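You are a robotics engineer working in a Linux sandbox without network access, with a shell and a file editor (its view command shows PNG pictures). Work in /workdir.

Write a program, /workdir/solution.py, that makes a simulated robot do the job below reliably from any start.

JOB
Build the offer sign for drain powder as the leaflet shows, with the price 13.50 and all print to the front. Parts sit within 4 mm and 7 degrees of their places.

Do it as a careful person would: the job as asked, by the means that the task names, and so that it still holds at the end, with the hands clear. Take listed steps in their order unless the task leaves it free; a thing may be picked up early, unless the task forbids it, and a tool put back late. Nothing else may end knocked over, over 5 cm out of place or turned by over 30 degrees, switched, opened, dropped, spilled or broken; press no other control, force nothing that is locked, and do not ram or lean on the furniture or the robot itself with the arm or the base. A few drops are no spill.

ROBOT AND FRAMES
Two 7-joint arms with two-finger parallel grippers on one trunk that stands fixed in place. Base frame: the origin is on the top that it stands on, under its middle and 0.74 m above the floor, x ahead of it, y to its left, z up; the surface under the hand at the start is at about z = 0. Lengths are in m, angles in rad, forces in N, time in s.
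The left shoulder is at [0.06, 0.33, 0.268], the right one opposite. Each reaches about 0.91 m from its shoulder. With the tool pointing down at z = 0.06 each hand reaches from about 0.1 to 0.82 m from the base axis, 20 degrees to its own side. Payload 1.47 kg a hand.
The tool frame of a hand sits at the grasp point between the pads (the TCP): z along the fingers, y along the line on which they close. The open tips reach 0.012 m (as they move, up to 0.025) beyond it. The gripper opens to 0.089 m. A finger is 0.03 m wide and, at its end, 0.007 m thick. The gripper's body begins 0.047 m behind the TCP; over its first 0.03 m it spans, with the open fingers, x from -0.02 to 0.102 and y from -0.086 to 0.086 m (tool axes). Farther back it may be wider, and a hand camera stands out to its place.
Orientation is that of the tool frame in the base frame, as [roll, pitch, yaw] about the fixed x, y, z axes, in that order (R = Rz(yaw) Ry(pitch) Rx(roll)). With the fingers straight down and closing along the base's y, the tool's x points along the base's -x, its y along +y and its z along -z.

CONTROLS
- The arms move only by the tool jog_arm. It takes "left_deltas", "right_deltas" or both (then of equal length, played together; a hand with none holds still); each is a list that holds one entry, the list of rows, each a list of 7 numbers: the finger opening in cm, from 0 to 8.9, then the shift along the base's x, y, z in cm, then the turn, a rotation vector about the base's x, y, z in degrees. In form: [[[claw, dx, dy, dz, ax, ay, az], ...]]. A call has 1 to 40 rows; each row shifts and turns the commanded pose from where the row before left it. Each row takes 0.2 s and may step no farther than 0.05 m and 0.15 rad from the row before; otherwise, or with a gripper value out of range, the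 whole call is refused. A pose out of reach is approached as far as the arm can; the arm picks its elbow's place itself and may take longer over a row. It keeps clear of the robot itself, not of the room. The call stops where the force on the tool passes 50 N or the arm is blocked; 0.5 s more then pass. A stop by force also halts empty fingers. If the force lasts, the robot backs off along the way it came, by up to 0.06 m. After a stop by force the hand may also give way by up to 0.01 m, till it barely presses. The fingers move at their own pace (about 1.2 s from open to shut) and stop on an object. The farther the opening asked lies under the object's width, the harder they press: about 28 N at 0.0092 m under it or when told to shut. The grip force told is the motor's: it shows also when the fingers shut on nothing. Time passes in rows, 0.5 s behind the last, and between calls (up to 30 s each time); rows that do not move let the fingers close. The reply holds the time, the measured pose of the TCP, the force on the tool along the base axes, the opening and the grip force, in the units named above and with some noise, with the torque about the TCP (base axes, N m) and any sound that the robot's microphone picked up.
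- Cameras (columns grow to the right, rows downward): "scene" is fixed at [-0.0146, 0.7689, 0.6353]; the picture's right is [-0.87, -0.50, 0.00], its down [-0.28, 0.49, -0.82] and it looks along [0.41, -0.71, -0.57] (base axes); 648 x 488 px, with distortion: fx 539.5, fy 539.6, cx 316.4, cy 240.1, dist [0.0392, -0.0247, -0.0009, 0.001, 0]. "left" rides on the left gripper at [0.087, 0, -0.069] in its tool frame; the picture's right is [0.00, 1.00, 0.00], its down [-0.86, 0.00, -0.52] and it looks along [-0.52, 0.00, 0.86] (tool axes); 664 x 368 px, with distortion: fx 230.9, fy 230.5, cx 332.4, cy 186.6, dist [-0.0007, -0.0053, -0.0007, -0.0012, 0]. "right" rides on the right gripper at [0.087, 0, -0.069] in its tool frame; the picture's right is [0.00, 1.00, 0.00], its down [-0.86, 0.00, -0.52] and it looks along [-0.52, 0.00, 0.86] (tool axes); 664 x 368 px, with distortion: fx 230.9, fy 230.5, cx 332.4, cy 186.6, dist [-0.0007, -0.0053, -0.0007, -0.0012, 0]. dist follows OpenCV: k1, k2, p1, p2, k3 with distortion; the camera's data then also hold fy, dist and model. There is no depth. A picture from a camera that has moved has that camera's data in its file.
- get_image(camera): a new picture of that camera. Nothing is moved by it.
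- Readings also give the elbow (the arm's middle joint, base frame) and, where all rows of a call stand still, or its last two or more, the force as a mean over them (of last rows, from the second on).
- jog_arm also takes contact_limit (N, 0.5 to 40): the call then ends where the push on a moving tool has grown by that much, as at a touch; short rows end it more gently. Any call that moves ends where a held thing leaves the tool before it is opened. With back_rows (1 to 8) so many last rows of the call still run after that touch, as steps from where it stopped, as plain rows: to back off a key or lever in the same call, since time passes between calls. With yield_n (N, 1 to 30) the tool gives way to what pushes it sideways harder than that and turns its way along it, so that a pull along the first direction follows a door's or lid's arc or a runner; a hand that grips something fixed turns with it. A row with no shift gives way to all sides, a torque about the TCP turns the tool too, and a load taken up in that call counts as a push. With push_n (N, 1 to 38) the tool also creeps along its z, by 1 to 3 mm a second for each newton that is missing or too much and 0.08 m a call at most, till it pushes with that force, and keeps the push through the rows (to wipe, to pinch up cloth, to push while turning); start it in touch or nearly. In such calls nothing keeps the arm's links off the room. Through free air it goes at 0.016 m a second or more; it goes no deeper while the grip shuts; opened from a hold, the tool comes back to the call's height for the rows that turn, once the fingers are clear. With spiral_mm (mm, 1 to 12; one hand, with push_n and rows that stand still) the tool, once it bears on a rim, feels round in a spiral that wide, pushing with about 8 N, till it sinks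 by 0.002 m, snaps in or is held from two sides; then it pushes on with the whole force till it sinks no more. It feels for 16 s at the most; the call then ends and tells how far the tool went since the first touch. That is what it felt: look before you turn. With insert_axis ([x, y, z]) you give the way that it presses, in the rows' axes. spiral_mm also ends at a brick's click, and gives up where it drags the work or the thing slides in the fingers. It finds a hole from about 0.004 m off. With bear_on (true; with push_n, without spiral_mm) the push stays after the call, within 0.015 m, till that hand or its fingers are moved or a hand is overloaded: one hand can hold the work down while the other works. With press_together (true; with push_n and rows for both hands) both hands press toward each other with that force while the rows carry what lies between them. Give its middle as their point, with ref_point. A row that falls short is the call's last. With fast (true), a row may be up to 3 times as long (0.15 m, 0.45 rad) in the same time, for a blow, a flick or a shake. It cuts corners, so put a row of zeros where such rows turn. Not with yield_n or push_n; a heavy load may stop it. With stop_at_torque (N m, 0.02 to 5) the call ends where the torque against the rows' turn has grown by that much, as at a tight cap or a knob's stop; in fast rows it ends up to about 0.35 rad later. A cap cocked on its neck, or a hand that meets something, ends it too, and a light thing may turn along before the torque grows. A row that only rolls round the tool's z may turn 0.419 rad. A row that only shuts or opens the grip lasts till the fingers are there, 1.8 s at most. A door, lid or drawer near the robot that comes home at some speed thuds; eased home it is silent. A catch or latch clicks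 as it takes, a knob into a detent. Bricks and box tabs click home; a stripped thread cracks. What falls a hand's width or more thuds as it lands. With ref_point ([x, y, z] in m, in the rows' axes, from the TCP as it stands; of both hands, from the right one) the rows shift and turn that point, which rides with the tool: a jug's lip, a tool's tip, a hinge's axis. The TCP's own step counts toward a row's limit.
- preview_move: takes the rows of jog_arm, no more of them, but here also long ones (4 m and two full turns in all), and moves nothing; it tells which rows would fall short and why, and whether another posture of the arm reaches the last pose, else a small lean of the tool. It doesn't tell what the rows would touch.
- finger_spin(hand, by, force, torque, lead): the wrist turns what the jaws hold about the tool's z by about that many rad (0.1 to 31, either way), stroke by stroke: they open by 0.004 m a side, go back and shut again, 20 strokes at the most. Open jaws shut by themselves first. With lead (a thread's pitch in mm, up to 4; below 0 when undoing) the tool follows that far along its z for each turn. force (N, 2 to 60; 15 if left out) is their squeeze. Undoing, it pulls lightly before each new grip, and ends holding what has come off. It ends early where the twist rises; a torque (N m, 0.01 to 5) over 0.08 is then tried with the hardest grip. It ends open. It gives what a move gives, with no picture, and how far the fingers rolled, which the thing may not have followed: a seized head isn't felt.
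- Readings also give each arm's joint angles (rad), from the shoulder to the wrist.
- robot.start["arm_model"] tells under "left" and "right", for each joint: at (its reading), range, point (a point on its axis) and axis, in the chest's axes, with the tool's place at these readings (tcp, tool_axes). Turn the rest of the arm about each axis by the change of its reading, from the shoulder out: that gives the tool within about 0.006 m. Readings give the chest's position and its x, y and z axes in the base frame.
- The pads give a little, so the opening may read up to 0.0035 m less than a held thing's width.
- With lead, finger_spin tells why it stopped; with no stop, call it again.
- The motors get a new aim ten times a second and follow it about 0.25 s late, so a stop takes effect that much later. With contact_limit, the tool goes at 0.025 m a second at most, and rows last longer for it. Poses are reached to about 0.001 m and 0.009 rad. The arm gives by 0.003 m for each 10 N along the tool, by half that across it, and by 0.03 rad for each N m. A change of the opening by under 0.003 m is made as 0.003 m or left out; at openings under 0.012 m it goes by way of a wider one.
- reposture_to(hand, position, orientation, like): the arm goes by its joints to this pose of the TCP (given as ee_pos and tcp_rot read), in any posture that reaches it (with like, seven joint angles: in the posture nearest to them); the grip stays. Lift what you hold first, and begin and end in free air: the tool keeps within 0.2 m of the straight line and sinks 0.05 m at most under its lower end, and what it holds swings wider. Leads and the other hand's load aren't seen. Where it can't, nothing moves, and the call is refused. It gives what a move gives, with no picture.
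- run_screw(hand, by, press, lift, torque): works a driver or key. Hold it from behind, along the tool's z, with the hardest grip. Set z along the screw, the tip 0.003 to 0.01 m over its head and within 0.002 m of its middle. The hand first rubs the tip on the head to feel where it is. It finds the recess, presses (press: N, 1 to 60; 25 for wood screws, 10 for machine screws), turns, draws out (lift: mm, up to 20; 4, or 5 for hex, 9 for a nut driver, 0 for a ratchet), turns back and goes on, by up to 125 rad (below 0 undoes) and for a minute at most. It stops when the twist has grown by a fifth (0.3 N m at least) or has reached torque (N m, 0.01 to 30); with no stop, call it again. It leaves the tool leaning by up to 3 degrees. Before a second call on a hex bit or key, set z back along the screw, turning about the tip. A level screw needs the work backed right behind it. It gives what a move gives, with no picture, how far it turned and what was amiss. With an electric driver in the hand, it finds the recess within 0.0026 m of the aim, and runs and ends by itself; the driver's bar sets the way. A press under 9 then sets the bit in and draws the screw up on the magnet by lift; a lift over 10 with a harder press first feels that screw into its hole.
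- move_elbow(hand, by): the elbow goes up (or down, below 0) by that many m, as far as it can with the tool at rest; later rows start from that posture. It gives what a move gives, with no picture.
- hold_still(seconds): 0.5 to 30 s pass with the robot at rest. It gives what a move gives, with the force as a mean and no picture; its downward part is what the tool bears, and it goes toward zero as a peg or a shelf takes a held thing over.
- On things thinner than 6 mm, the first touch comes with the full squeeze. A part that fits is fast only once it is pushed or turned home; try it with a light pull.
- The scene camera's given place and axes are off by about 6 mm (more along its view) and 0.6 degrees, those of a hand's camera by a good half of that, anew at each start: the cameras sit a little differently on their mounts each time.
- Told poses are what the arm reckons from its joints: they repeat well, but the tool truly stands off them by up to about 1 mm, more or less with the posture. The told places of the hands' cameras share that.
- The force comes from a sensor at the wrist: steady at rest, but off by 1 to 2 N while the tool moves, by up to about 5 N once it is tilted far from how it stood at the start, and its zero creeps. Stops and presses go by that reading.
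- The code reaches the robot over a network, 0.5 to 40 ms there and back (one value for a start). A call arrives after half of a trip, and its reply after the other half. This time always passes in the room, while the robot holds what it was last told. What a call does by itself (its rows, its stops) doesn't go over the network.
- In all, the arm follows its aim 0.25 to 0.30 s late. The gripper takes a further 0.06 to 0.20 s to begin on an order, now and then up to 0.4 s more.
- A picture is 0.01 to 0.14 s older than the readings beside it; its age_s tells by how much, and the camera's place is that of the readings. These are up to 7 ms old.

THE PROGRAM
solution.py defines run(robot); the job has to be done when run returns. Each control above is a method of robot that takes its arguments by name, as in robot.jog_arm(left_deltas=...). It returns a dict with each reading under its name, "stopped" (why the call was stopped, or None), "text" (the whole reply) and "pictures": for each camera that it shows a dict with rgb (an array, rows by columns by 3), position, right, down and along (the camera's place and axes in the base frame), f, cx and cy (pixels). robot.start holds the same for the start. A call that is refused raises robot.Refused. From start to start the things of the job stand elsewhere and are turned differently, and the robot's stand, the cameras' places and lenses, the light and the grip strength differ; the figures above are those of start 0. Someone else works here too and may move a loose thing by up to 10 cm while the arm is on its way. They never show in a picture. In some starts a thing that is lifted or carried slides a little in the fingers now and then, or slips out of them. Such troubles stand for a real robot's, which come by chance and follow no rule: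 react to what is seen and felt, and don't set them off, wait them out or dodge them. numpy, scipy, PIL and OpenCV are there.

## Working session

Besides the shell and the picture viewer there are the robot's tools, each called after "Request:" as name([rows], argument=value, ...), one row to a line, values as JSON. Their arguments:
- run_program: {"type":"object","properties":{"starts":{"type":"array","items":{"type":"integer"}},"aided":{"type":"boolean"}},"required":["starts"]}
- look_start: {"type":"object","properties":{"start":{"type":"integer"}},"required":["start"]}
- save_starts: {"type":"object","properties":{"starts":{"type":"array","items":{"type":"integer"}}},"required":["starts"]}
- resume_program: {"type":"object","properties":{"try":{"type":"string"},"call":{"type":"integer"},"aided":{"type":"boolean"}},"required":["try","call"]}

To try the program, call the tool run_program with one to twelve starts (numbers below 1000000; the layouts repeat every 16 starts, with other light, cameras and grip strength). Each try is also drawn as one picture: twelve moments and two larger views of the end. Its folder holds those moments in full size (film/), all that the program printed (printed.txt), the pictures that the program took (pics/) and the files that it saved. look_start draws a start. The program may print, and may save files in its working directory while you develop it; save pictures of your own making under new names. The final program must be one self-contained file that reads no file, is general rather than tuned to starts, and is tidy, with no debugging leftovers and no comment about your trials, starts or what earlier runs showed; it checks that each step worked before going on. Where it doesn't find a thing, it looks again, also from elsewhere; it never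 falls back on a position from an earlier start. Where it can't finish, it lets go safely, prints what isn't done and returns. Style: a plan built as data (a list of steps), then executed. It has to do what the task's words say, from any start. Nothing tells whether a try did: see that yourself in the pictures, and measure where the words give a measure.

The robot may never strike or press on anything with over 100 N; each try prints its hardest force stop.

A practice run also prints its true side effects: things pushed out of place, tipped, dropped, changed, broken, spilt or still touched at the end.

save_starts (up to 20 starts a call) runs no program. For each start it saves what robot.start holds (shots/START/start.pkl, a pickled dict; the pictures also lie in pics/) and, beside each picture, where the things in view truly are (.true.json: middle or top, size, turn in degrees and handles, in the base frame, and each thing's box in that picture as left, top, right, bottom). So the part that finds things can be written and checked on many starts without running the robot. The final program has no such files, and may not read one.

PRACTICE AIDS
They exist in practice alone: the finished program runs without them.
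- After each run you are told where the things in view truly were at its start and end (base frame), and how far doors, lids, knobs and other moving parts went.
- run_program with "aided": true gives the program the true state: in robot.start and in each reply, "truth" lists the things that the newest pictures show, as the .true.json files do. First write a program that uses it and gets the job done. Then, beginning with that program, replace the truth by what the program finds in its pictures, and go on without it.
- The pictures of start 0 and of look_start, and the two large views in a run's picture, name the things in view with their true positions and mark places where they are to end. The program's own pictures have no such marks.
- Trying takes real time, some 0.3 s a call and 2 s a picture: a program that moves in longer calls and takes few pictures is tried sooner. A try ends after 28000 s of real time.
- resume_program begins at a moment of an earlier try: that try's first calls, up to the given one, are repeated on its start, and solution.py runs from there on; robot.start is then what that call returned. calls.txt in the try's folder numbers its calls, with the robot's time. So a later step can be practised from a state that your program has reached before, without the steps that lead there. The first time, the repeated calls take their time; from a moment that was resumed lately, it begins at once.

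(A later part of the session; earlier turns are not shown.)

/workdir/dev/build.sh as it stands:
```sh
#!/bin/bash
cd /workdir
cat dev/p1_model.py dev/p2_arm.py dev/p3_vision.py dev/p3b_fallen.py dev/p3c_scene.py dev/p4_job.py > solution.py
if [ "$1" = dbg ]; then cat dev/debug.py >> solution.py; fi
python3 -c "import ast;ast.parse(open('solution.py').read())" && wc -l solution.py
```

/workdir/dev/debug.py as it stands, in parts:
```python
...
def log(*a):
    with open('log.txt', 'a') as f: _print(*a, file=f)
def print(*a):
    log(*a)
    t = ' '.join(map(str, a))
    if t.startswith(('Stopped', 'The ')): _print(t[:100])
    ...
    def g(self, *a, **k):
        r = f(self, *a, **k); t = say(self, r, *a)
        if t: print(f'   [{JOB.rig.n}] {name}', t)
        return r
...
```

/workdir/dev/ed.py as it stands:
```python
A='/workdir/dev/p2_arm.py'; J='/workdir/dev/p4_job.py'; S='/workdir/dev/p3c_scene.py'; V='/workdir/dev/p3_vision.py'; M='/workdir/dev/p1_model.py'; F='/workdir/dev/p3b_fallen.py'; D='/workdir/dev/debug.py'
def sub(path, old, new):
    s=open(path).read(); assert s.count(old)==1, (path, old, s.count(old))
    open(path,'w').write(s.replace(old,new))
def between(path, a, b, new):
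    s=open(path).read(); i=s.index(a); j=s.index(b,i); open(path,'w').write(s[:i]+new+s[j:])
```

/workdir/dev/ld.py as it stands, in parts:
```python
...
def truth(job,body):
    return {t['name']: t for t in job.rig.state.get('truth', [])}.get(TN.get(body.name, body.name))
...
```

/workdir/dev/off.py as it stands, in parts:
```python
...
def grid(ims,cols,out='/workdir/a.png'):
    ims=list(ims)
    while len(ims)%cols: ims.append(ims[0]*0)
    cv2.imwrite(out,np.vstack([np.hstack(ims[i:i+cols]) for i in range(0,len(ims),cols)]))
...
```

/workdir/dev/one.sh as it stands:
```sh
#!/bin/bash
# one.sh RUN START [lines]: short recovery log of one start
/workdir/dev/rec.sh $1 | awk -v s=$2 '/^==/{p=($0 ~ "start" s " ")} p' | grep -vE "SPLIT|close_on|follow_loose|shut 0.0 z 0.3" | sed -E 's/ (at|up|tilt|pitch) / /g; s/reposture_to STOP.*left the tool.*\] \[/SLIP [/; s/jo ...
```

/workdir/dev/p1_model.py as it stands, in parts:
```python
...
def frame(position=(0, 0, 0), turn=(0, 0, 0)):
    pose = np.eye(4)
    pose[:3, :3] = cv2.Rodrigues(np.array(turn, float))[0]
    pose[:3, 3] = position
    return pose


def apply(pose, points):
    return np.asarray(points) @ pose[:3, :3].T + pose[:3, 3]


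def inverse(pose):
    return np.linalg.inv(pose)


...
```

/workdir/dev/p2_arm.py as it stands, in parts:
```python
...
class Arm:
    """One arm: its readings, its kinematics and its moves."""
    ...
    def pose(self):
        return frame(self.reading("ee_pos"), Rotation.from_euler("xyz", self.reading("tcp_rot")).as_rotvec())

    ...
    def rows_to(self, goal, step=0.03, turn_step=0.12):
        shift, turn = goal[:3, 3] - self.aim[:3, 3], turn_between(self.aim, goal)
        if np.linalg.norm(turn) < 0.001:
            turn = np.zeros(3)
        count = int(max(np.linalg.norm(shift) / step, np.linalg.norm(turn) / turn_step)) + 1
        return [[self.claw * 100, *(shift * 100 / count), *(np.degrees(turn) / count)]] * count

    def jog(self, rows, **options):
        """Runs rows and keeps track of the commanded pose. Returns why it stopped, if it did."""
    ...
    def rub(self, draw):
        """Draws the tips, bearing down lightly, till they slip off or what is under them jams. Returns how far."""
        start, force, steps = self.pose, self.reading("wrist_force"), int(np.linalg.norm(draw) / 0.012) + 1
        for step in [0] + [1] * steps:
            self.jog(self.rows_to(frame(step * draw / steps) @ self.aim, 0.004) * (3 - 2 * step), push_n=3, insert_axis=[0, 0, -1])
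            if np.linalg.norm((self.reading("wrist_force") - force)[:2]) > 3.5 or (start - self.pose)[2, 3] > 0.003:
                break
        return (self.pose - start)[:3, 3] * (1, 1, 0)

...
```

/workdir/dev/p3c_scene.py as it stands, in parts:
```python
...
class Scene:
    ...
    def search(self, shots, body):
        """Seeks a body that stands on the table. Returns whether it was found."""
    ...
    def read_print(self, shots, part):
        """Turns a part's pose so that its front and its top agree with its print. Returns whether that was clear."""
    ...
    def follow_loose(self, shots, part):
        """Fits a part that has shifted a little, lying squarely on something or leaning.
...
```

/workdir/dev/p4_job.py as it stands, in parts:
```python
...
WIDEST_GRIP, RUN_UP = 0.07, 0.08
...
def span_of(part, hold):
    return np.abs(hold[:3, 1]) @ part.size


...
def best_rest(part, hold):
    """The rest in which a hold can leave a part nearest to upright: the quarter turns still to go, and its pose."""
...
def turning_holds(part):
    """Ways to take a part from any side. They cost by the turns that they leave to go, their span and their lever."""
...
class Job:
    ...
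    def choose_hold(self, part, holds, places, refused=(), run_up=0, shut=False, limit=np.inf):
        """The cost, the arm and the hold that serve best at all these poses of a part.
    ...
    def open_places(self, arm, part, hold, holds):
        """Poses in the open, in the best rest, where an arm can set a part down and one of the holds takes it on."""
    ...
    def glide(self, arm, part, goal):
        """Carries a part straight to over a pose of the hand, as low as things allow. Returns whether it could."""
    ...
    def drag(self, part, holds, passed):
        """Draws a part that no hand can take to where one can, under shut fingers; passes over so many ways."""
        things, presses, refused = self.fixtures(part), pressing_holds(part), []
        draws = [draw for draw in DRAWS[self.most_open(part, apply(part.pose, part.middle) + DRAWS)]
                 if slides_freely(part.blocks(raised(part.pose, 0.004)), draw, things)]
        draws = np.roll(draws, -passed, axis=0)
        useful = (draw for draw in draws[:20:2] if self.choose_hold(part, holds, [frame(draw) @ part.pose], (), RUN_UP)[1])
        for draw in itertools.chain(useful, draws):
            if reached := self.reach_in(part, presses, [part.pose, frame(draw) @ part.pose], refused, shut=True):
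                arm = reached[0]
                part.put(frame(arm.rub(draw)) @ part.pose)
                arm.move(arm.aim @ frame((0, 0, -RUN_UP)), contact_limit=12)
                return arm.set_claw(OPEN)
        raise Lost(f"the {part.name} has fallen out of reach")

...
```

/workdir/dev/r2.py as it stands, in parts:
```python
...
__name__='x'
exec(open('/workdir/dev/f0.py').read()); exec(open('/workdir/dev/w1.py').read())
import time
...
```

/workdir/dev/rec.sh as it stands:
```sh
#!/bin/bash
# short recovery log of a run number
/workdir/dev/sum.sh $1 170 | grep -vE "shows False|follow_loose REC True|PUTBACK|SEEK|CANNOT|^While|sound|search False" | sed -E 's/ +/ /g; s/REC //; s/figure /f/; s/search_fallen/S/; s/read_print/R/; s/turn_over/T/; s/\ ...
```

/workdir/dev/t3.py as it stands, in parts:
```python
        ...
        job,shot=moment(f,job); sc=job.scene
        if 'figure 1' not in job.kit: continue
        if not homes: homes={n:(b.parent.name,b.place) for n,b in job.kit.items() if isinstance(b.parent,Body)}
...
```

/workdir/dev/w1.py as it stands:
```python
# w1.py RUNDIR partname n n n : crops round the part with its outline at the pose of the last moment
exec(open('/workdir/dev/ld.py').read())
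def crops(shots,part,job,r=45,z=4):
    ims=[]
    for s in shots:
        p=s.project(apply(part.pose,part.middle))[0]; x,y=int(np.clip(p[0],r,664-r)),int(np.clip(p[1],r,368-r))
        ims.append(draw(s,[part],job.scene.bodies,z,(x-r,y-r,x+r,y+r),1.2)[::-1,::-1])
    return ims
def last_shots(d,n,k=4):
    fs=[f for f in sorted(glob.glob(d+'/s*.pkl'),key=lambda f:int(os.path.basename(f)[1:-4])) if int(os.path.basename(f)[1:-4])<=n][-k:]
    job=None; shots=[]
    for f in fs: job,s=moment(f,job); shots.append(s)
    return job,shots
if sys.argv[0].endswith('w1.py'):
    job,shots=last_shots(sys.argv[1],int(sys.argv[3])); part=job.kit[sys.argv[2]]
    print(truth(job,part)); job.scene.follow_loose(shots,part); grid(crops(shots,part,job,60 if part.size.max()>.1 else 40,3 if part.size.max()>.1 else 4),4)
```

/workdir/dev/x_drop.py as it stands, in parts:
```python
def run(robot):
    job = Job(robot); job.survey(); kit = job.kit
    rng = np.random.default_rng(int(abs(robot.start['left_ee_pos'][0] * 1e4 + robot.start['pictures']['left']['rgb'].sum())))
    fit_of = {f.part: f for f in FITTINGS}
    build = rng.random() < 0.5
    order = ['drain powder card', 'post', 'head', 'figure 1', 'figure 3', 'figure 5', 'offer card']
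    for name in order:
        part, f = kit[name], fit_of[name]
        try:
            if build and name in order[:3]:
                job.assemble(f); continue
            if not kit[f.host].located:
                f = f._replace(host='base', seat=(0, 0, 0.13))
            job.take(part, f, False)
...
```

View /workdir/a.png

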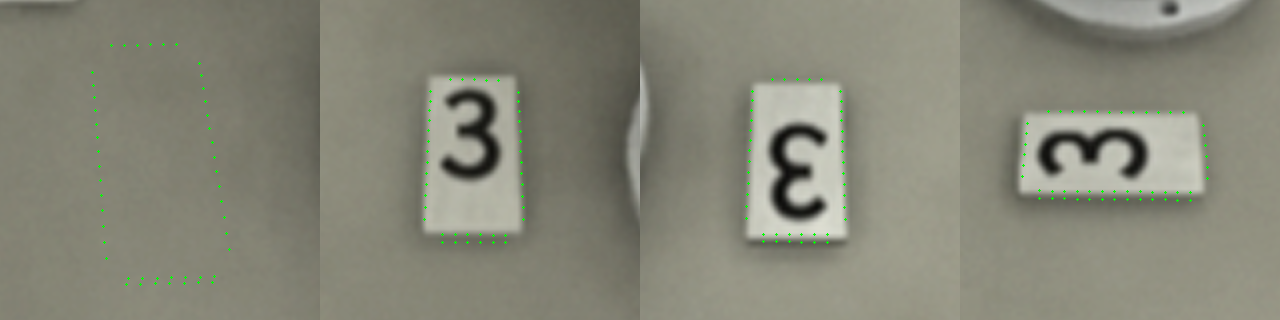

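```bash
cd /workdir; cat > /tmp/a.py <<'EOF'
exec(open('/workdir/dev/w1.py').read())
import time,re
np.set_printoptions(precision=2)
for d,n,name in [('70',729,'figure 3'),('70',758,'figure 3'),('70',877,'figure 3'),('70',950,'figure 3'),('61',443,'figure 1'),('63',594,'figure 1'),('63',911,'figure 1'),('70',699,'figure 3')]:
    k=int(re.search(r'\[%d\] follow_loose REC True (\d) shots'%n,open(f'runs/043_start{d}/log.txt').read()).group(1))
    job,shots=last_shots('runs/043_start'+d,n,k); part=job.kit[name]; t0=time.time()
    r=job.scene.follow_loose(shots,part)
    if not r: print(d,n,'NOT'); continue
    job.scene.read_print(shots,part)
    c,arm,hold=job.choose_hold(part,turning_holds(part),[part.pose],(),RUN_UP)
    print(d,n,k,r,part.pose[2,:3],(apply(part.pose,part.middle)-truth(job,part)['centre'])*1000,truth(job,part)['tilt'],arm and (arm.side,round(span_of(part,hold)*1000),round(np.degrees(np.arccos(min(1,-(part.pose@hold)[2,2])))),best_rest(part,hold)[0]),round(time.time()-t0))
EOF
OMP_NUM_THREADS=1 python3 /tmp/a.py
```

```text
70 729 3 True [ 0. -1. -0.] [ 0.49 -0.29 -0.69] 90 ('right', 34, 45, 0) 3
70 758 3 True [-0. -1. -0.] [ 1.03 -0.49 -0.8 ] 90 None 18
70 877 3 True [-0. -1. -0.] [ 0.37 -0.   -0.67] 90 ('right', 34, 25, 1) 12
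70 950 3 True [ 0. -1. -0.] [ 0.7  -0.39 -0.78] 90 ('right', 34, 25, 1) 13
61 443 4 True [-1.  0.  0.] [-1.65  0.04 -0.8 ] 90 None 6
63 594 4 True [-1. -0.  0.] [ 0.81 -0.5  -0.56] 90 ('left', 66, 45, 1) 7
63 911 NOT
70 699 4 True [ 0. -1. -0.] [ 0.49 -0.68 -0.8 ] 90 None 11
```

```bash
cd /workdir; cat > /tmp/b.py <<'EOF'
exec(open('/workdir/dev/w1.py').read())
import time,re
ims=[]
for d,n,name in [('63',911,'figure 1'),('61',443,'figure 1'),('63',594,'figure 1')]:
    print(re.search(r'\[%d\] follow_loose REC .*'%n,open(f'runs/043_start{d}/log.txt').read()).group(0))
    job,shots=last_shots('runs/043_start'+d,n); part=job.kit[name]
    print(truth(job,part)); print(apply(part.pose,part.middle)*1000, part.pose[2,:3]*100)
    ims+=crops(shots,part,job,40,4)
grid(ims,4)
EOF
OMP_NUM_THREADS=1 python3 /tmp/b.py
```

```text
[911] follow_loose REC True 4 shots 0.78
{'name': 'figure one tile', 'centre': [0.262, 0.217, 0.035], 'size': [0.034, 0.005, 0.066], 'yaw': 40.0, 'tilt': 90, 'foot_top_z': [0.018, 0.051]}
[265.2 217.9  35.2] [-97.2 -23.5  -0.7]
[443] follow_loose REC True 4 shots 0.65
{'name': 'figure one tile', 'centre': [0.337, 0.132, 0.035], 'size': [0.034, 0.005, 0.066], 'yaw': 3.0, 'tilt': 90, 'foot_top_z': [0.018, 0.052]}
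[337.5 125.6  50.2] [-76.5 -10.4  63.5]
[594] follow_loose REC True 4 shots 1.00
{'name': 'figure one tile', 'centre': [0.407, 0.213, 0.035], 'size': [0.034, 0.005, 0.066], 'yaw': -5.0, 'tilt': 90, 'foot_top_z': [0.018, 0.052]}
[409.5 212.   36. ] [-97.2  -6.7  22.5]
```

View /workdir/a.png

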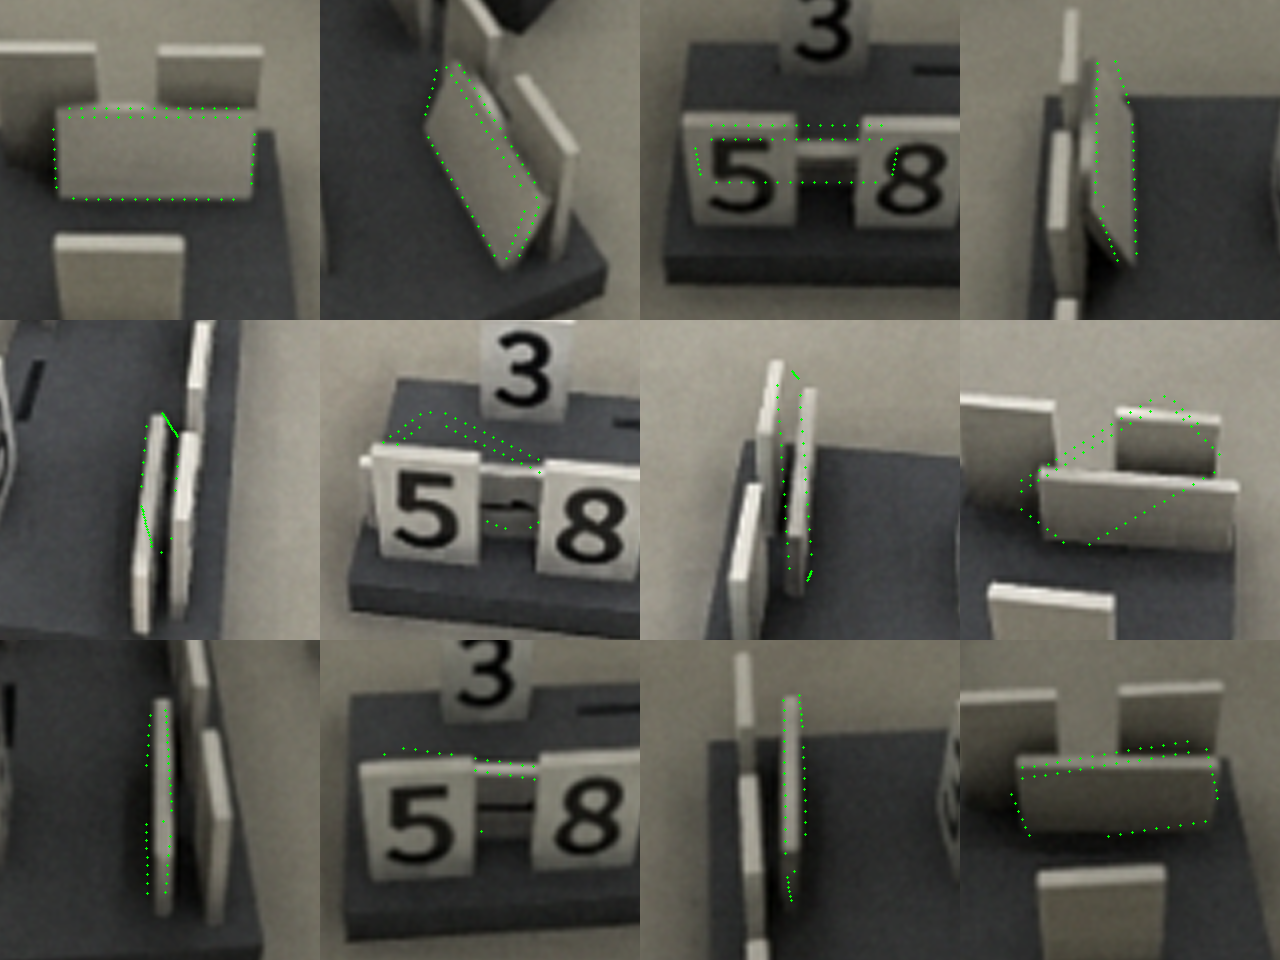

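```bash
cd /workdir; cat > /tmp/e.py <<'EOF'
exec(open('/workdir/dev/ed.py').read())
sub(J,"""        draws = np.roll(draws, -passed, axis=0)
        useful = (draw for draw in draws[:20:2] if self.choose_hold(part, holds, [frame(draw) @ part.pose], (), RUN_UP)[1])
""","""        draws = draws[passed:] + draws[:passed]
        useful = (draw for draw in draws[:20:2]
                  if self.choose_hold(part, holds, [frame(draw) @ part.pose], (), RUN_UP)[1])
""")
sub(A,"""            self.jog(self.rows_to(frame(step * draw / steps) @ self.aim, 0.004) * (3 - 2 * step), push_n=3, insert_axis=[0, 0, -1])
""","""            rows = self.rows_to(frame(step * draw / steps) @ self.aim, 0.004)
            self.jog(rows if step else 3 * rows, push_n=3, insert_axis=[0, 0, -1])
""")
EOF
python3 /tmp/e.py
cat > /tmp/a.py <<'EOF'
exec(open('/workdir/dev/w1.py').read())
import time,re
np.set_printoptions(precision=2)
for d,n,name in [('70',729,'figure 3'),('70',758,'figure 3'),('70',877,'figure 3'),('61',443,'figure 1'),('63',594,'figure 1'),('70',699,'figure 3')]:
    k=int(re.search(r'\[%d\] follow_loose REC True (\d) shots'%n,open(f'runs/043_start{d}/log.txt').read()).group(1))
    job,shots=last_shots('runs/043_start'+d,n,k); part=job.kit[name]; t0=time.time()
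    r=job.scene.follow_loose(shots,part); job.scene.read_print(shots,part)
    holds=turning_holds(part)
    c,arm,hold=job.choose_hold(part,holds,[part.pose],(),RUN_UP)
    Arm.can_move=lambda s,g: True
    def mv(s,g,**k): s.aim=g; print('   move',g[:3,3])
    Arm.move=mv
    if arm:
        arm.aim=part.pose@hold@frame((0,0,-RUN_UP)); part.parent=arm; part.place=inverse(hold)
        Arm.pose=property(lambda s: s.aim)
        place=next(job.open_places(arm,part,hold,holds),None)
        print(d,n,'place',place is not None and place[:3,3],time.time()-t0)
        print(job.glide(arm,part,place@hold),time.time()-t0)
        exec(compile(src,'sol','exec'))
    else:
        def reach_in(part,presses,places,refused,shut):
            c=job.choose_hold(part,presses,places,refused,RUN_UP,shut)
            print('   reach',(places[1]-places[0])[:3,3],c[0]); 
            if c[1]: raise StopIteration
        job.reach_in=reach_in
        print(d,n,part.pose[:3,3])
        try: job.drag(part,holds,0)
        except (StopIteration,Lost) as e: print(repr(e),time.time()-t0)
EOF
OMP_NUM_THREADS=1 timeout 570 python3 /tmp/a.py 2>&1 | cut -c1-150 | tail -50
```

```text
70 729 place [0.22 0.28 0.  ] 7.17300271987915
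False 9.199548959732056
70 758 [0.13 0.4  0.  ]
   reach [-0.02  0.12  0.  ] 6.39753200328565
StopIteration() 56.05246186256409
70 877 place [0.22 0.43 0.  ] 10.700748920440674
   move [0.22 0.37 0.1 ]
   move [0.22 0.4  0.1 ]
True 11.172884225845337
61 443 [0.35 0.1  0.03]
   reach [-0.03  0.16  0.  ] 0.9401261980886081
StopIteration() 9.368292093276978
63 594 place [0.26 0.21 0.  ] 9.560245037078857
False 10.664842128753662
70 699 [0.21 0.4  0.  ]
   reach [-0.08  0.14  0.  ] 2.0377277453886147
StopIteration() 37.386162757873535
```

```bash
cd /workdir; mkdir -p dev/old6; cp dev/p[0-9]*.py dev/old6/; rm -f runs/03[2-5]_*/s*.pkl.tmp; dev/build.sh dbg
```

```text
2082 solution.py
```

Request:
run_program(starts=[71,72,73,74,75,76,77,78,79,80,81,82], aided=true)

```text
start 71: the program ran to its end; ended at 628 s after 389 calls; force stops 0; side effects: none; picture: runs/044_start71/film.png
truly, at the start (base frame, m): sign post middle [0.224, 0.104, 0.066], turned -102.0 degrees; sign head middle [0.035, -0.148, 0.02], turned 52.0 degrees; figure one tile middle [0.402, 0.175, 0.038], turned -108.0 degrees; figure three tile middle [0.419, 0.226, 0.038], turned -108.0 degrees; figure five tile middle [0.361, 0.274, 0.038], turned -108.0 degrees; figure zero tile middle [0.311, 0.119, 0.038], turned -108.0 degrees; offer card middle [0.329, -0.341, 0.067], turned -103.0 degrees; drain powder card middle [0.28, -0.237, 0.036], turned -103.0 degrees; figure eight tile middle [0.344, 0.222, 0.038], turned -108.0 degrees; figure seven tile middle [0.386, 0.124, 0.038], turned -108.0 degrees; figure two tile middle [0.327, 0.171, 0.038], turned -108.0 degrees; figure holder middle [0.369, 0.186, 0.009], turned -108.0 degrees; leaflet middle [0.61,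 -0.041, 0.133], turned -94.0 degrees; card holder middle [0.301, -0.304, 0.011], turned -103.0 degrees; sign base middle [0.27, -0.05, 0.021], turned -90.0 degrees; floor cleaner card middle [0.254, -0.355, 0.036], turned -103.0 degrees
truly, at the end (base frame, m): sign post middle [0.282, -0.05, 0.074], turned 90.0 degrees; sign head middle [0.282, -0.05, 0.134], turned -90.0 degrees; figure one tile middle [0.273, 0.013, 0.173], turned -90.0 degrees; figure three tile middle [0.273, -0.026, 0.173], turned -90.0 degrees; figure five tile middle [0.273, -0.074, 0.173], turned -90.0 degrees; figure zero tile middle [0.273, -0.113, 0.173], turned -90.0 degrees; offer card middle [0.29, -0.05, 0.2], turned -90.0 degrees; drain powder card middle [0.23, -0.05, 0.04], turned -90.0 degrees

start 72: the program ran to its end; ended at 636 s after 400 calls; force stops 0; side effects: none; picture: runs/044_start72/film.png
truly, at the start (base frame, m): sign post middle [0.188, 0.201, 0.066], turned -97.0 degrees; sign head middle [0.083, -0.141, 0.02], turned 11.0 degrees; figure one tile middle [0.366, 0.261, 0.038], turned -88.0 degrees; figure three tile middle [0.364, 0.315, 0.038], turned -88.0 degrees; figure five tile middle [0.293, 0.339, 0.038], turned -88.0 degrees; figure zero tile middle [0.299, 0.177, 0.038], turned -88.0 degrees; offer card middle [0.335, -0.263, 0.067], turned -106.0 degrees; drain powder card middle [0.292, -0.157, 0.036], turned -106.0 degrees; leaflet middle [0.51, 0.058, 0.133], turned -91.0 degrees; figure seven tile middle [0.368, 0.207, 0.038], turned -88.0 degrees; figure two tile middle [0.297, 0.231, 0.038], turned -88.0 degrees; sign base middle [0.22, 0.05, 0.021], turned -90.0 degrees; figure holder middle [0.331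, 0.26, 0.009], turned -88.0 degrees; figure eight tile middle [0.295, 0.285, 0.038], turned -88.0 degrees; card holder middle [0.309, -0.225, 0.011], turned -106.0 degrees; post holder middle [0.188, 0.201, 0.015], turned -97.0 degrees
truly, at the end (base frame, m): sign post middle [0.232, 0.05, 0.074], turned -90.0 degrees; sign head middle [0.232, 0.05, 0.134], turned -90.0 degrees; figure one tile middle [0.223, 0.113, 0.173], turned -90.0 degrees; figure three tile middle [0.223, 0.074, 0.173], turned -90.0 degrees; figure five tile middle [0.223, 0.026, 0.173], turned -90.0 degrees; figure zero tile middle [0.224, -0.013, 0.173], turned -90.0 degrees; offer card middle [0.245, 0.051, 0.2], turned -90.0 degrees; drain powder card middle [0.18, 0.05, 0.04], turned -90.0 degrees

start 73: the program ran to its end; ended at 738 s after 453 calls; force stops 0; side effects: none; picture: runs/044_start73/film.png
truly, at the start (base frame, m): sign post middle [0.155, 0.059, 0.066], turned -72.0 degrees; sign head middle [0.149, -0.103, 0.02], turned 93.0 degrees; figure one tile middle [0.353, 0.316, 0.038], turned -103.0 degrees; figure three tile middle [0.365, 0.368, 0.038], turned -103.0 degrees; figure five tile middle [0.303, 0.411, 0.038], turned -103.0 degrees; figure zero tile middle [0.266, 0.253, 0.038], turned -103.0 degrees; offer card middle [0.463, -0.264, 0.067], turned -86.0 degrees; drain powder card middle [0.388, -0.179, 0.036], turned -86.0 degrees; figure eight tile middle [0.291, 0.358, 0.038], turned -103.0 degrees; figure seven tile middle [0.34, 0.263, 0.038], turned -103.0 degrees; figure two tile middle [0.278, 0.306, 0.038], turned -103.0 degrees; figure holder middle [0.319, 0.324, 0.009], turned -103.0 degrees; leaflet middle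 [0.646, 0.114, 0.133], turned -91.0 degrees; sign base middle [0.32, 0.0, 0.021], turned -90.0 degrees; card holder middle [0.427, -0.237, 0.011], turned -86.0 degrees; floor cleaner card middle [0.396, -0.299, 0.036], turned -86.0 degrees
truly, at the end (base frame, m): sign post middle [0.332, 0.0, 0.074], turned 90.0 degrees; sign head middle [0.332, 0.0, 0.134], turned -90.0 degrees; figure one tile middle [0.323, 0.063, 0.173], turned -90.0 degrees; figure three tile middle [0.323, 0.024, 0.173], turned -90.0 degrees; figure five tile middle [0.323, -0.024, 0.173], turned -90.0 degrees; figure zero tile middle [0.322, -0.063, 0.173], turned -90.0 degrees; offer card middle [0.339, 0.0, 0.2], turned -90.0 degrees; drain powder card middle [0.28, 0.0, 0.04], turned -90.0 degrees

start 74: the program ran to its end; ended at 626 s after 397 calls; force stops 0; side effects: none; picture: runs/044_start74/film.png
truly, at the start (base frame, m): sign post middle [0.237, 0.15, 0.066], turned -62.0 degrees; sign head middle [0.181, -0.198, 0.02], turned 105.0 degrees; figure one tile middle [0.44, 0.294, 0.038], turned -72.0 degrees; figure three tile middle [0.424, 0.346, 0.038], turned -72.0 degrees; figure five tile middle [0.349, 0.35, 0.038], turned -72.0 degrees; figure zero tile middle [0.399, 0.196, 0.038], turned -72.0 degrees; offer card middle [0.42, -0.27, 0.067], turned -106.0 degrees; drain powder card middle [0.378, -0.164, 0.036], turned -106.0 degrees; sign base middle [0.32, 0.0, 0.021], turned -90.0 degrees; card holder middle [0.395, -0.231, 0.011], turned -106.0 degrees; leaflet middle [0.653, 0.072, 0.133], turned -81.0 degrees; floor cleaner card middle [0.344, -0.279, 0.036], turned -106.0 degrees; figure seven tile middle [0.457, 0.243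, 0.038], turned -72.0 degrees; post holder middle [0.237, 0.15, 0.015], turned -62.0 degrees; figure two tile middle [0.382, 0.247, 0.038], turned -72.0 degrees; figure holder middle [0.407, 0.283, 0.009], turned -72.0 degrees
truly, at the end (base frame, m): sign post middle [0.332, 0.0, 0.074], turned 90.0 degrees; sign head middle [0.332, 0.0, 0.134], turned -90.0 degrees; figure one tile middle [0.323, 0.063, 0.173], turned -90.0 degrees; figure three tile middle [0.323, 0.024, 0.173], turned -90.0 degrees; figure five tile middle [0.323, -0.024, 0.173], turned -90.0 degrees; figure zero tile middle [0.323, -0.063, 0.173], turned -90.0 degrees; offer card middle [0.339, 0.001, 0.2], turned -90.0 degrees; drain powder card middle [0.28, 0.0, 0.04], turned -90.0 degrees

start 75: the program ran to its end; ended at 3656 s after 2107 calls; force stops 2, the hardest at 50 N; side effects: none; picture: runs/044_start75/film.png
truly, at the start (base frame, m): sign post middle [0.119, -0.008, 0.066], turned -74.0 degrees; sign head middle [0.208, -0.347, 0.02], turned 71.0 degrees; figure one tile middle [0.301, 0.159, 0.038], turned -85.0 degrees; figure three tile middle [0.296, 0.213, 0.038], turned -85.0 degrees; figure five tile middle [0.224, 0.234, 0.038], turned -85.0 degrees; figure zero tile middle [0.238, 0.073, 0.038], turned -85.0 degrees; offer card middle [0.387, -0.406, 0.067], turned -93.0 degrees; drain powder card middle [0.323, -0.312, 0.036], turned -93.0 degrees; figure seven tile middle [0.305, 0.106, 0.038], turned -85.0 degrees; leaflet middle [0.596, -0.197, 0.133], turned -82.0 degrees; figure two tile middle [0.233, 0.126, 0.038], turned -85.0 degrees; figure holder middle [0.266, 0.156, 0.009], turned -85.0 degrees; figure eight tile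 middle [0.228, 0.18, 0.038], turned -85.0 degrees; card holder middle [0.354, -0.374, 0.011], turned -93.0 degrees; floor cleaner card middle [0.316, -0.432, 0.036], turned -93.0 degrees; sign base middle [0.27, -0.15, 0.021], turned -90.0 degrees
truly, at the end (base frame, m): sign post middle [0.119, -0.008, 0.066], turned -74.0 degrees; sign head middle [0.208, -0.347, 0.02], turned 71.0 degrees; figure one tile middle [0.301, 0.159, 0.038], turned -85.0 degrees; figure three tile middle [0.296, 0.213, 0.038], turned -85.0 degrees; figure five tile middle [0.224, 0.234, 0.038], turned -85.0 degrees; figure zero tile middle [0.238, 0.073, 0.038], turned -85.0 degrees; offer card middle [0.387, -0.406, 0.067], turned -93.0 degrees; drain powder card middle [0.486, 0.159, 0.002], turned 88.0 degrees
Stopped: the drain powder card has fallen and no hand gets it upright. Not done: fit the drain powde

start 76: the program ran to its end; ended at 604 s after 380 calls; force stops 0; side effects: none; picture: runs/044_start76/film.png
truly, at the start (base frame, m): sign post middle [0.18, 0.173, 0.066], turned -99.0 degrees; sign head middle [0.175, -0.185, 0.02], turned 166.0 degrees; figure one tile middle [0.422, 0.398, 0.038], turned -72.0 degrees; figure three tile middle [0.405, 0.45, 0.038], turned -72.0 degrees; figure five tile middle [0.33, 0.453, 0.038], turned -72.0 degrees; figure zero tile middle [0.381, 0.299, 0.038], turned -72.0 degrees; offer card middle [0.486, -0.21, 0.067], turned -86.0 degrees; drain powder card middle [0.41, -0.124, 0.036], turned -86.0 degrees; figure eight tile middle [0.347, 0.402, 0.038], turned -72.0 degrees; leaflet middle [0.658, 0.032, 0.133], turned -87.0 degrees; figure seven tile middle [0.439, 0.347, 0.038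], turned -72.0 degrees; figure two tile middle [0.364, 0.351, 0.038], turned -72.0 degrees; figure holder middle [0.389, 0.387, 0.009], turned -72.0 degrees; sign base middle [0.32, 0.1, 0.021], turned -90.0 degrees; card holder middle [0.449, -0.182, 0.011], turned -86.0 degrees; post holder middle [0.18, 0.173, 0.015], turned -99.0 degrees
truly, at the end (base frame, m): sign post middle [0.332, 0.1, 0.074], turned 90.0 degrees; sign head middle [0.332, 0.1, 0.134], turned -90.0 degrees; figure one tile middle [0.322, 0.163, 0.173], turned -90.0 degrees; figure three tile middle [0.323, 0.124, 0.173], turned -90.0 degrees; figure five tile middle [0.323, 0.077, 0.173], turned -90.0 degrees; figure zero tile middle [0.323, 0.037, 0.173], turned -90.0 degrees; offer card middle [0.339, 0.101, 0.2], turned -90.0 degrees; drain powder card middle [0.279, 0.1, 0.04], turned -90.0 degrees

start 77: the program ran to its end; ended at 554 s after 350 calls; force stops 0; side effects: none; picture: runs/044_start77/film.png
truly, at the start (base frame, m): sign post middle [0.209, -0.063, 0.066], turned -88.0 degrees; sign head middle [0.109, -0.514, 0.02], turned -10.0 degrees; figure one tile middle [0.412, 0.077, 0.038], turned -75.0 degrees; figure three tile middle [0.398, 0.13, 0.038], turned -75.0 degrees; figure five tile middle [0.324, 0.137, 0.038], turned -75.0 degrees; figure zero tile middle [0.366, -0.019, 0.038], turned -75.0 degrees; offer card middle [0.446, -0.518, 0.067], turned -95.0 degrees; drain powder card middle [0.385, -0.422, 0.036], turned -95.0 degrees; figure seven tile middle [0.427, 0.025, 0.038], turned -75.0 degrees; figure two tile middle [0.352, 0.033, 0.038], turned -75.0 degrees; figure eight tile middle [0.338, 0.085, 0.038],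 turned -75.0 degrees; figure holder middle [0.379, 0.068, 0.009], turned -75.0 degrees; floor cleaner card middle [0.373, -0.541, 0.036], turned -95.0 degrees; card holder middle [0.414, -0.485, 0.011], turned -95.0 degrees; leaflet middle [0.59, -0.305, 0.133], turned -91.0 degrees; sign base middle [0.32, -0.2, 0.021], turned -90.0 degrees
truly, at the end (base frame, m): sign post middle [0.332, -0.2, 0.074], turned 90.0 degrees; sign head middle [0.332, -0.2, 0.134], turned -90.0 degrees; figure one tile middle [0.323, -0.137, 0.173], turned -90.0 degrees; figure three tile middle [0.323, -0.176, 0.173], turned -90.0 degrees; figure five tile middle [0.323, -0.224, 0.173], turned -90.0 degrees; figure zero tile middle [0.323, -0.263, 0.173], turned -90.0 degrees; offer card middle [0.344, -0.2, 0.2], turned -90.0 degrees; drain powder card middle [0.28, -0.2, 0.04], turned -90.0 degrees

start 78: the program ran to its end; ended at 627 s after 396 calls; force stops 0; side effects: none; picture: runs/044_start78/film.png
truly, at the start (base frame, m): sign post middle [0.165, 0.188, 0.066], turned -90.0 degrees; sign head middle [0.494, -0.15, 0.02], turned 91.0 degrees; figure one tile middle [0.306, 0.389, 0.038], turned -77.0 degrees; figure three tile middle [0.293, 0.441, 0.038], turned -77.0 degrees; figure five tile middle [0.219, 0.452, 0.038], turned -77.0 degrees; figure zero tile middle [0.256, 0.294, 0.038], turned -77.0 degrees; offer card middle [0.416, -0.247, 0.067], turned -79.0 degrees; drain powder card middle [0.33, -0.172, 0.036], turned -79.0 degrees; leaflet middle [0.656, 0.108, 0.133], turned -95.0 degrees; figure seven tile middle [0.318, 0.336, 0.038], turned -77.0 degrees; figure eight tile middle [0.231, 0.399, 0.038], turned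 -77.0 degrees; sign base middle [0.32, 0.05, 0.021], turned -90.0 degrees; figure holder middle [0.272, 0.381, 0.009], turned -77.0 degrees; figure two tile middle [0.244, 0.346, 0.038], turned -77.0 degrees; card holder middle [0.376, -0.224, 0.011], turned -79.0 degrees; floor cleaner card middle [0.353, -0.29, 0.036], turned -79.0 degrees
truly, at the end (base frame, m): sign post middle [0.332, 0.05, 0.074], turned 90.0 degrees; sign head middle [0.332, 0.05, 0.134], turned -90.0 degrees; figure one tile middle [0.323, 0.113, 0.173], turned -90.0 degrees; figure three tile middle [0.323, 0.074, 0.173], turned -90.0 degrees; figure five tile middle [0.323, 0.026, 0.173], turned -90.0 degrees; figure zero tile middle [0.322, -0.013, 0.173], turned -90.0 degrees; offer card middle [0.339, 0.05, 0.2], turned -90.0 degrees; drain powder card middle [0.28, 0.05, 0.04], turned -90.0 degrees

start 79: the program ran to its end; ended at 740 s after 433 calls; force stops 0; side effects: none; picture: runs/044_start79/film.png
truly, at the start (base frame, m): sign post middle [0.298, 0.084, 0.066], turned -111.0 degrees; sign head middle [0.177, -0.307, 0.02], turned -66.0 degrees; figure one tile middle [0.469, 0.156, 0.038], turned -84.0 degrees; figure three tile middle [0.463, 0.21, 0.038], turned -84.0 degrees; figure five tile middle [0.391, 0.229, 0.038], turned -84.0 degrees; figure zero tile middle [0.408, 0.068, 0.038], turned -84.0 degrees; offer card middle [0.479, -0.396, 0.067], turned -85.0 degrees; drain powder card middle [0.402, -0.312, 0.036], turned -85.0 degrees; leaflet middle [0.627, -0.208, 0.133], turned -87.0 degrees; figure two tile middle [0.402, 0.122, 0.038], turned -84.0 degrees; figure eight tile middle [0.397, 0.176, 0.038], turned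 -84.0 degrees; sign base middle [0.32, -0.1, 0.021], turned -90.0 degrees; figure seven tile middle [0.475, 0.103, 0.038], turned -84.0 degrees; card holder middle [0.442, -0.369, 0.011], turned -85.0 degrees; post holder middle [0.298, 0.084, 0.015], turned -111.0 degrees; figure holder middle [0.434, 0.152, 0.009], turned -84.0 degrees
truly, at the end (base frame, m): sign post middle [0.332, -0.1, 0.074], turned 90.0 degrees; sign head middle [0.332, -0.1, 0.134], turned -90.0 degrees; figure one tile middle [0.323, -0.037, 0.173], turned -90.0 degrees; figure three tile middle [0.323, -0.076, 0.173], turned -90.0 degrees; figure five tile middle [0.323, -0.124, 0.173], turned -90.0 degrees; figure zero tile middle [0.323, -0.163, 0.173], turned -90.0 degrees; offer card middle [0.339, -0.099, 0.2], turned -90.0 degrees; drain powder card middle [0.28, -0.1, 0.04], turned -90.0 degrees

start 80: the program ran to its end; ended at 622 s after 386 calls; force stops 0; side effects: none; picture: runs/044_start80/film.png
truly, at the start (base frame, m): sign post middle [0.37, 0.211, 0.066], turned -57.0 degrees; sign head middle [0.133, -0.136, 0.02], turned -63.0 degrees; figure one tile middle [0.403, 0.403, 0.038], turned -68.0 degrees; figure three tile middle [0.382, 0.453, 0.038], turned -68.0 degrees; figure five tile middle [0.307, 0.451, 0.038], turned -68.0 degrees; figure zero tile middle [0.369, 0.301, 0.038], turned -68.0 degrees; offer card middle [0.465, -0.199, 0.067], turned -80.0 degrees; drain powder card middle [0.381, -0.123, 0.036], turned -80.0 degrees; leaflet middle [0.627, 0.025, 0.133], turned -86.0 degrees; figure eight tile middle [0.328, 0.401, 0.038], turned -68.0 degrees; figure seven tile middle [0.424, 0.353, 0.038], turned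 -68.0 degrees; figure two tile middle [0.349, 0.351, 0.038], turned -68.0 degrees; figure holder middle [0.371, 0.389, 0.009], turned -68.0 degrees; sign base middle [0.32, 0.05, 0.021], turned -90.0 degrees; card holder middle [0.425, -0.176, 0.011], turned -80.0 degrees; floor cleaner card middle [0.401, -0.241, 0.036], turned -80.0 degrees
truly, at the end (base frame, m): sign post middle [0.332, 0.05, 0.074], turned -90.0 degrees; sign head middle [0.332, 0.05, 0.134], turned -89.0 degrees; figure one tile middle [0.322, 0.113, 0.173], turned -89.0 degrees; figure three tile middle [0.323, 0.074, 0.173], turned -89.0 degrees; figure five tile middle [0.323, 0.026, 0.173], turned -89.0 degrees; figure zero tile middle [0.324, -0.013, 0.173], turned -89.0 degrees; offer card middle [0.344, 0.05, 0.2], turned -89.0 degrees; drain powder card middle [0.28, 0.05, 0.04], turned -90.0 degrees

start 81: the program ran to its end; ended at 670 s after 433 calls; force stops 0; side effects: none; picture: runs/044_start81/film.png
truly, at the start (base frame, m): sign post middle [0.176, 0.213, 0.066], turned -99.0 degrees; sign head middle [0.131, -0.147, 0.02], turned 108.0 degrees; figure one tile middle [0.362, 0.418, 0.038], turned -120.0 degrees; figure three tile middle [0.388, 0.465, 0.038], turned -120.0 degrees; figure five tile middle [0.341, 0.523, 0.038], turned -120.0 degrees; figure zero tile middle [0.261, 0.382, 0.038], turned -120.0 degrees; offer card middle [0.417, -0.239, 0.067], turned -107.0 degrees; drain powder card middle [0.375, -0.133, 0.036], turned -107.0 degrees; figure eight tile middle [0.314, 0.476, 0.038], turned -120.0 degrees; figure two tile middle [0.288, 0.429, 0.038], turned -120.0 degrees; figure seven tile middle [0.335, 0.371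, 0.038], turned -120.0 degrees; sign base middle [0.32, 0.1, 0.021], turned -90.0 degrees; figure holder middle [0.331, 0.435, 0.009], turned -120.0 degrees; leaflet middle [0.656, 0.105, 0.133], turned -96.0 degrees; post holder middle [0.176, 0.213, 0.015], turned -99.0 degrees; card holder middle [0.392, -0.2, 0.011], turned -107.0 degrees
truly, at the end (base frame, m): sign post middle [0.332, 0.1, 0.074], turned 90.0 degrees; sign head middle [0.332, 0.1, 0.134], turned -90.0 degrees; figure one tile middle [0.323, 0.163, 0.173], turned -90.0 degrees; figure three tile middle [0.323, 0.124, 0.173], turned -90.0 degrees; figure five tile middle [0.323, 0.076, 0.173], turned -90.0 degrees; figure zero tile middle [0.323, 0.037, 0.173], turned -90.0 degrees; offer card middle [0.339, 0.101, 0.2], turned -90.0 degrees; drain powder card middle [0.279, 0.1, 0.04], turned -90.0 degrees

start 82: the program ran to its end; ended at 1033 s after 590 calls; force stops 0; side effects: none; picture: runs/044_start82/film.png
truly, at the start (base frame, m): sign post middle [0.094, -0.077, 0.066], turned -120.0 degrees; sign head middle [0.092, -0.155, 0.02], turned 2.0 degrees; figure one tile middle [0.427, 0.136, 0.038], turned -86.0 degrees; figure three tile middle [0.423, 0.19, 0.038], turned -86.0 degrees; figure five tile middle [0.352, 0.212, 0.038], turned -86.0 degrees; figure zero tile middle [0.363, 0.051, 0.038], turned -86.0 degrees; offer card middle [0.338, -0.411, 0.067], turned -92.0 degrees; drain powder card middle [0.271, -0.319, 0.036], turned -92.0 degrees; figure seven tile middle [0.431, 0.083, 0.038], turned -86.0 degrees; figure two tile middle [0.359, 0.105, 0.038], turned -86.0 degrees; figure eight tile middle [0.355, 0.159, 0.038],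 turned -86.0 degrees; figure holder middle [0.392, 0.134, 0.009], turned -86.0 degrees; leaflet middle [0.603, -0.107, 0.133], turned -100.0 degrees; sign base middle [0.27, -0.1, 0.021], turned -90.0 degrees; card holder middle [0.304, -0.38, 0.011], turned -92.0 degrees; floor cleaner card middle [0.268, -0.439, 0.036], turned -92.0 degrees
truly, at the end (base frame, m): sign post middle [0.282, -0.1, 0.074], turned -90.0 degrees; sign head middle [0.282, -0.1, 0.134], turned -90.0 degrees; figure one tile middle [0.471, 0.14, 0.013], turned -86.0 degrees; figure three tile middle [0.428, 0.191, 0.038], turned -86.0 degrees; figure five tile middle [0.356, 0.213, 0.038], turned -86.0 degrees; figure zero tile middle [0.367, 0.051, 0.038], turned -86.0 degrees; offer card middle [0.338, -0.411, 0.067], turned -91.0 degrees; drain powder card middle [0.229, -0.1, 0.04], turned -90.0 degrees
Stopped: it failed 10 times. Not done: fit the figure 1, fit the figure 3, fit the figure 5, fit the
```

```bash
cd /workdir; dev/one.sh 044 82 70; echo; dev/one.sh 044 75 300 | head -70
```

```text
== 044_start82 4 done; stops 12 graze 0
 [80] shut 0.0028 z 0.0514
 [128] shut 0.012 z 0.1011
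 [159] shut 0.034 z 0.0294
 [159] way_out DRAW [-30 0]
 [162] DOWN [60 -155 20] [61 -155 20] t0 > [61 -155 20] t0
 [174] shut 0.034 z 0.0291
 [214] shut 0.0048 z 0.0502
 [220] SLIPJ [429 137 289] w 0.0 t 367
 [257] shut 0.0 z 0.0506
 [294] shut 0.0 z 0.0507
 [331] shut 0.0 z 0.0510
 [368] shut 0.0 z 0.0506
 [405] shut 0.0 z 0.0504
 [442] shut 0.0 z 0.0502
 [479] shut 0.0 z 0.0509
 [516] shut 0.0 z 0.0505
 [553] shut 0.0 z 0.0504
Stopped: it failed 10 times. Not done: fit the f1, fit the figure 3, fit the figure 5, fit the 

== 044_start75 1 done; stops 52 graze 35
 [80] shut 0.0029 z 0.0548
 [86] SLIP [235 -159 268] w 0.0 t 169
 [135] S drain powder card [195 -192 9.4] [0 0.9 0.3] err [0.6 0.2 0.4] 71/107
 [155] R False 0.00 drain powder card [195 -193 9] [0 0.9 0.3] err [0 0 0] 71/107
 [173] T left w52 31 left 2
 [174] shut 0.0283 z 0.0408
 [207] R False 0.00 drain powder card [197 -193 9.4] [0 0.9 0.3] err [0.7 -0.4 -0.6] 70/108
 [233] T left w52 20 left 2
 [234] shut 0.0249 z 0.0392
 [267] R False 0.00 drain powder card [199 -193 9.6] [0 0.9 0.3] err [0.2 -0.6 -0.4] 71/109
 [285] T left w52 19 left 2
 [286] shut 0.0 z 0.0336
 [319] R False 0.00 drain powder card [199 -193 9.8] [0 0.9 0.3] err [0.6 -0.6 -0.2] 70/109
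 [340] rub [-84 30 0] [-21 8.1 0] [-0.4 0.5 -1]
 [342] drag drain powder card [178 -185 9.8] [0 0.9 0.3] err [-20 7.5 -0.2] 70/109
 [372] NOWAY right [85 -191 234] [0.3 0 -1] the right arm finds no way: it found no way there; 
 [372] NOWAY right [85 -191 234] [0.3 0 -1] the right arm finds no way: it found no way there; 
 [372] NOWAY right [82 -185 210] [0.3 0 -1] the right arm finds no way: it found no way there; 
 [396] S drain powder card [199 -193 9.5] [0 1 0.3] err [0.3 -0.2 -0.5] 73/109
 [416] R False 0.00 drain powder card [199 -193 9.5] [0 0.9 0.3] err [0.4 -0.5 -0.5] 72/109
 [434] T left w52 31 left 2
 [435] shut 0.0 z 0.0364
 [481] S drain powder card [165 -187 1.1] [0 1 0] err [0.5 -0.6 -0.9] 91/90
 [497] NOWAY right [70 -189 217] [0.3 0 -1] the right arm finds no way: it found no way there; 
 [497] NOWAY right [69 -186 201] [0.3 0 -1] the right arm finds no way: it found no way there; 
 [497] NOWAY right [69 -186 201] [0.3 0 -1] the right arm finds no way: it found no way there; 
 [513] R False 0.00 drain powder card [165 -187 1] [0 1 0] err [0 -0.4 -1] 90/90
 [538] rub [-56 20 0] [-54 18 0] [1.1 0.7 3.8]
 [540] drag drain powder card [110 -168 1] [0 1 0] err [-0.1 0.2 -1] 90/90
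 [567] R False 0.00 drain powder card [111 -169 1.1] [0 1 0] err [0.2 -0.2 -0.9] 90/90
 [586] T left w52 0 left 2
 [587] shut 0.0521 z 0.0220
 [591] glide True
 [592] SLIPJ [379 11 72] w 0.0384 t 1027
 [595] DOWN [380 -0.6 6.1] [413 1 2] t90 > [427 1 2] t90
 [638] S drain powder card [427 1.1 1.1] [0 1 0] err [0.5 0.1 -0.9] 90/90
 [667] R False 0.00 drain powder card [426 1.7 0.9] [0 1 0] err [-0.5 0.7 -1.1] 90/90
 [685] T right w52 45 left 1
 [686] shut 0.0 z 0.0340
 [733] S drain powder card [372 74 0.6] [0 1 0] err [-0.3 0.4 -1.4] 90/90
 [753] R False 0.00 drain powder card [372 74 0.8] [0 1 0] err [-0.2 0.4 -1.2] 90/90
 [762] T left w52 45 left 1
 [763] shut 0.0521 z 0.0262
 [767] glide True
 [771] DOWN [460 120 49] [460 120 50] t90 > [460 68 2] t90
 [800] S drain powder card [460 67 0.5] [0 1 0] err [0 -0.1 -1.5] 91/90
 [821] R False 0.00 drain powder card [460 67 0.9] [0 1 0] err [0 -0.1 -1.1] 90/90
 [830] T left w52 45 left 1
 [831] shut 0.0521 z 0.0261
 [835] glide True
 [839] DOWN [459 120 49] [460 120 50] t90 > [460 173 2] t90
 [869] S drain powder card [459 172 0] [0 1 0] err [-0.6 -0.1 -2] 89/90
 [888] R False 0.00 drain powder card [459 173 0.8] [0 1 0] err [-0.6 0 -1.2] 90/90
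 [897] T left w52 45 left 1
 [898] shut 0.0521 z 0.0259
 [902] glide True
 [906] DOWN [459 200 50] [460 200 50] t90 > [460 200 50] t90
 [920] R True 0.77 drain powder card [459 200 50] [-1 0 0] err [-1 0.5 0] 90/90
 [936] T right w3 60 left 0
 [937] shut 0.0029 z 0.1063
 [941] glide True
 [945] DOWN [460 160 27] [460 160 26] t0 > [435 159 2] t90
 [987] S drain powder card [434 159 0.8] [0 1 0] err [-0.7 0.5 -1.2] 92/90
 [1006] R True 0.77 drain powder card [434 159 1.1] [0 -1 0] err [-0.7 0.3 -0.9] 90/90
 [1015] T left w52 45 left 1
 [1016] shut 0.0521 z 0.0263
 [1020] glide True
 [1024] DOWN [460 201 49] [461 201 50] t90 > [460 254 2] t90
 [1050] S drain powder card [459 254 0.3] [0 1 0] err [-0.2 0.4 -1.7] 91/90
```

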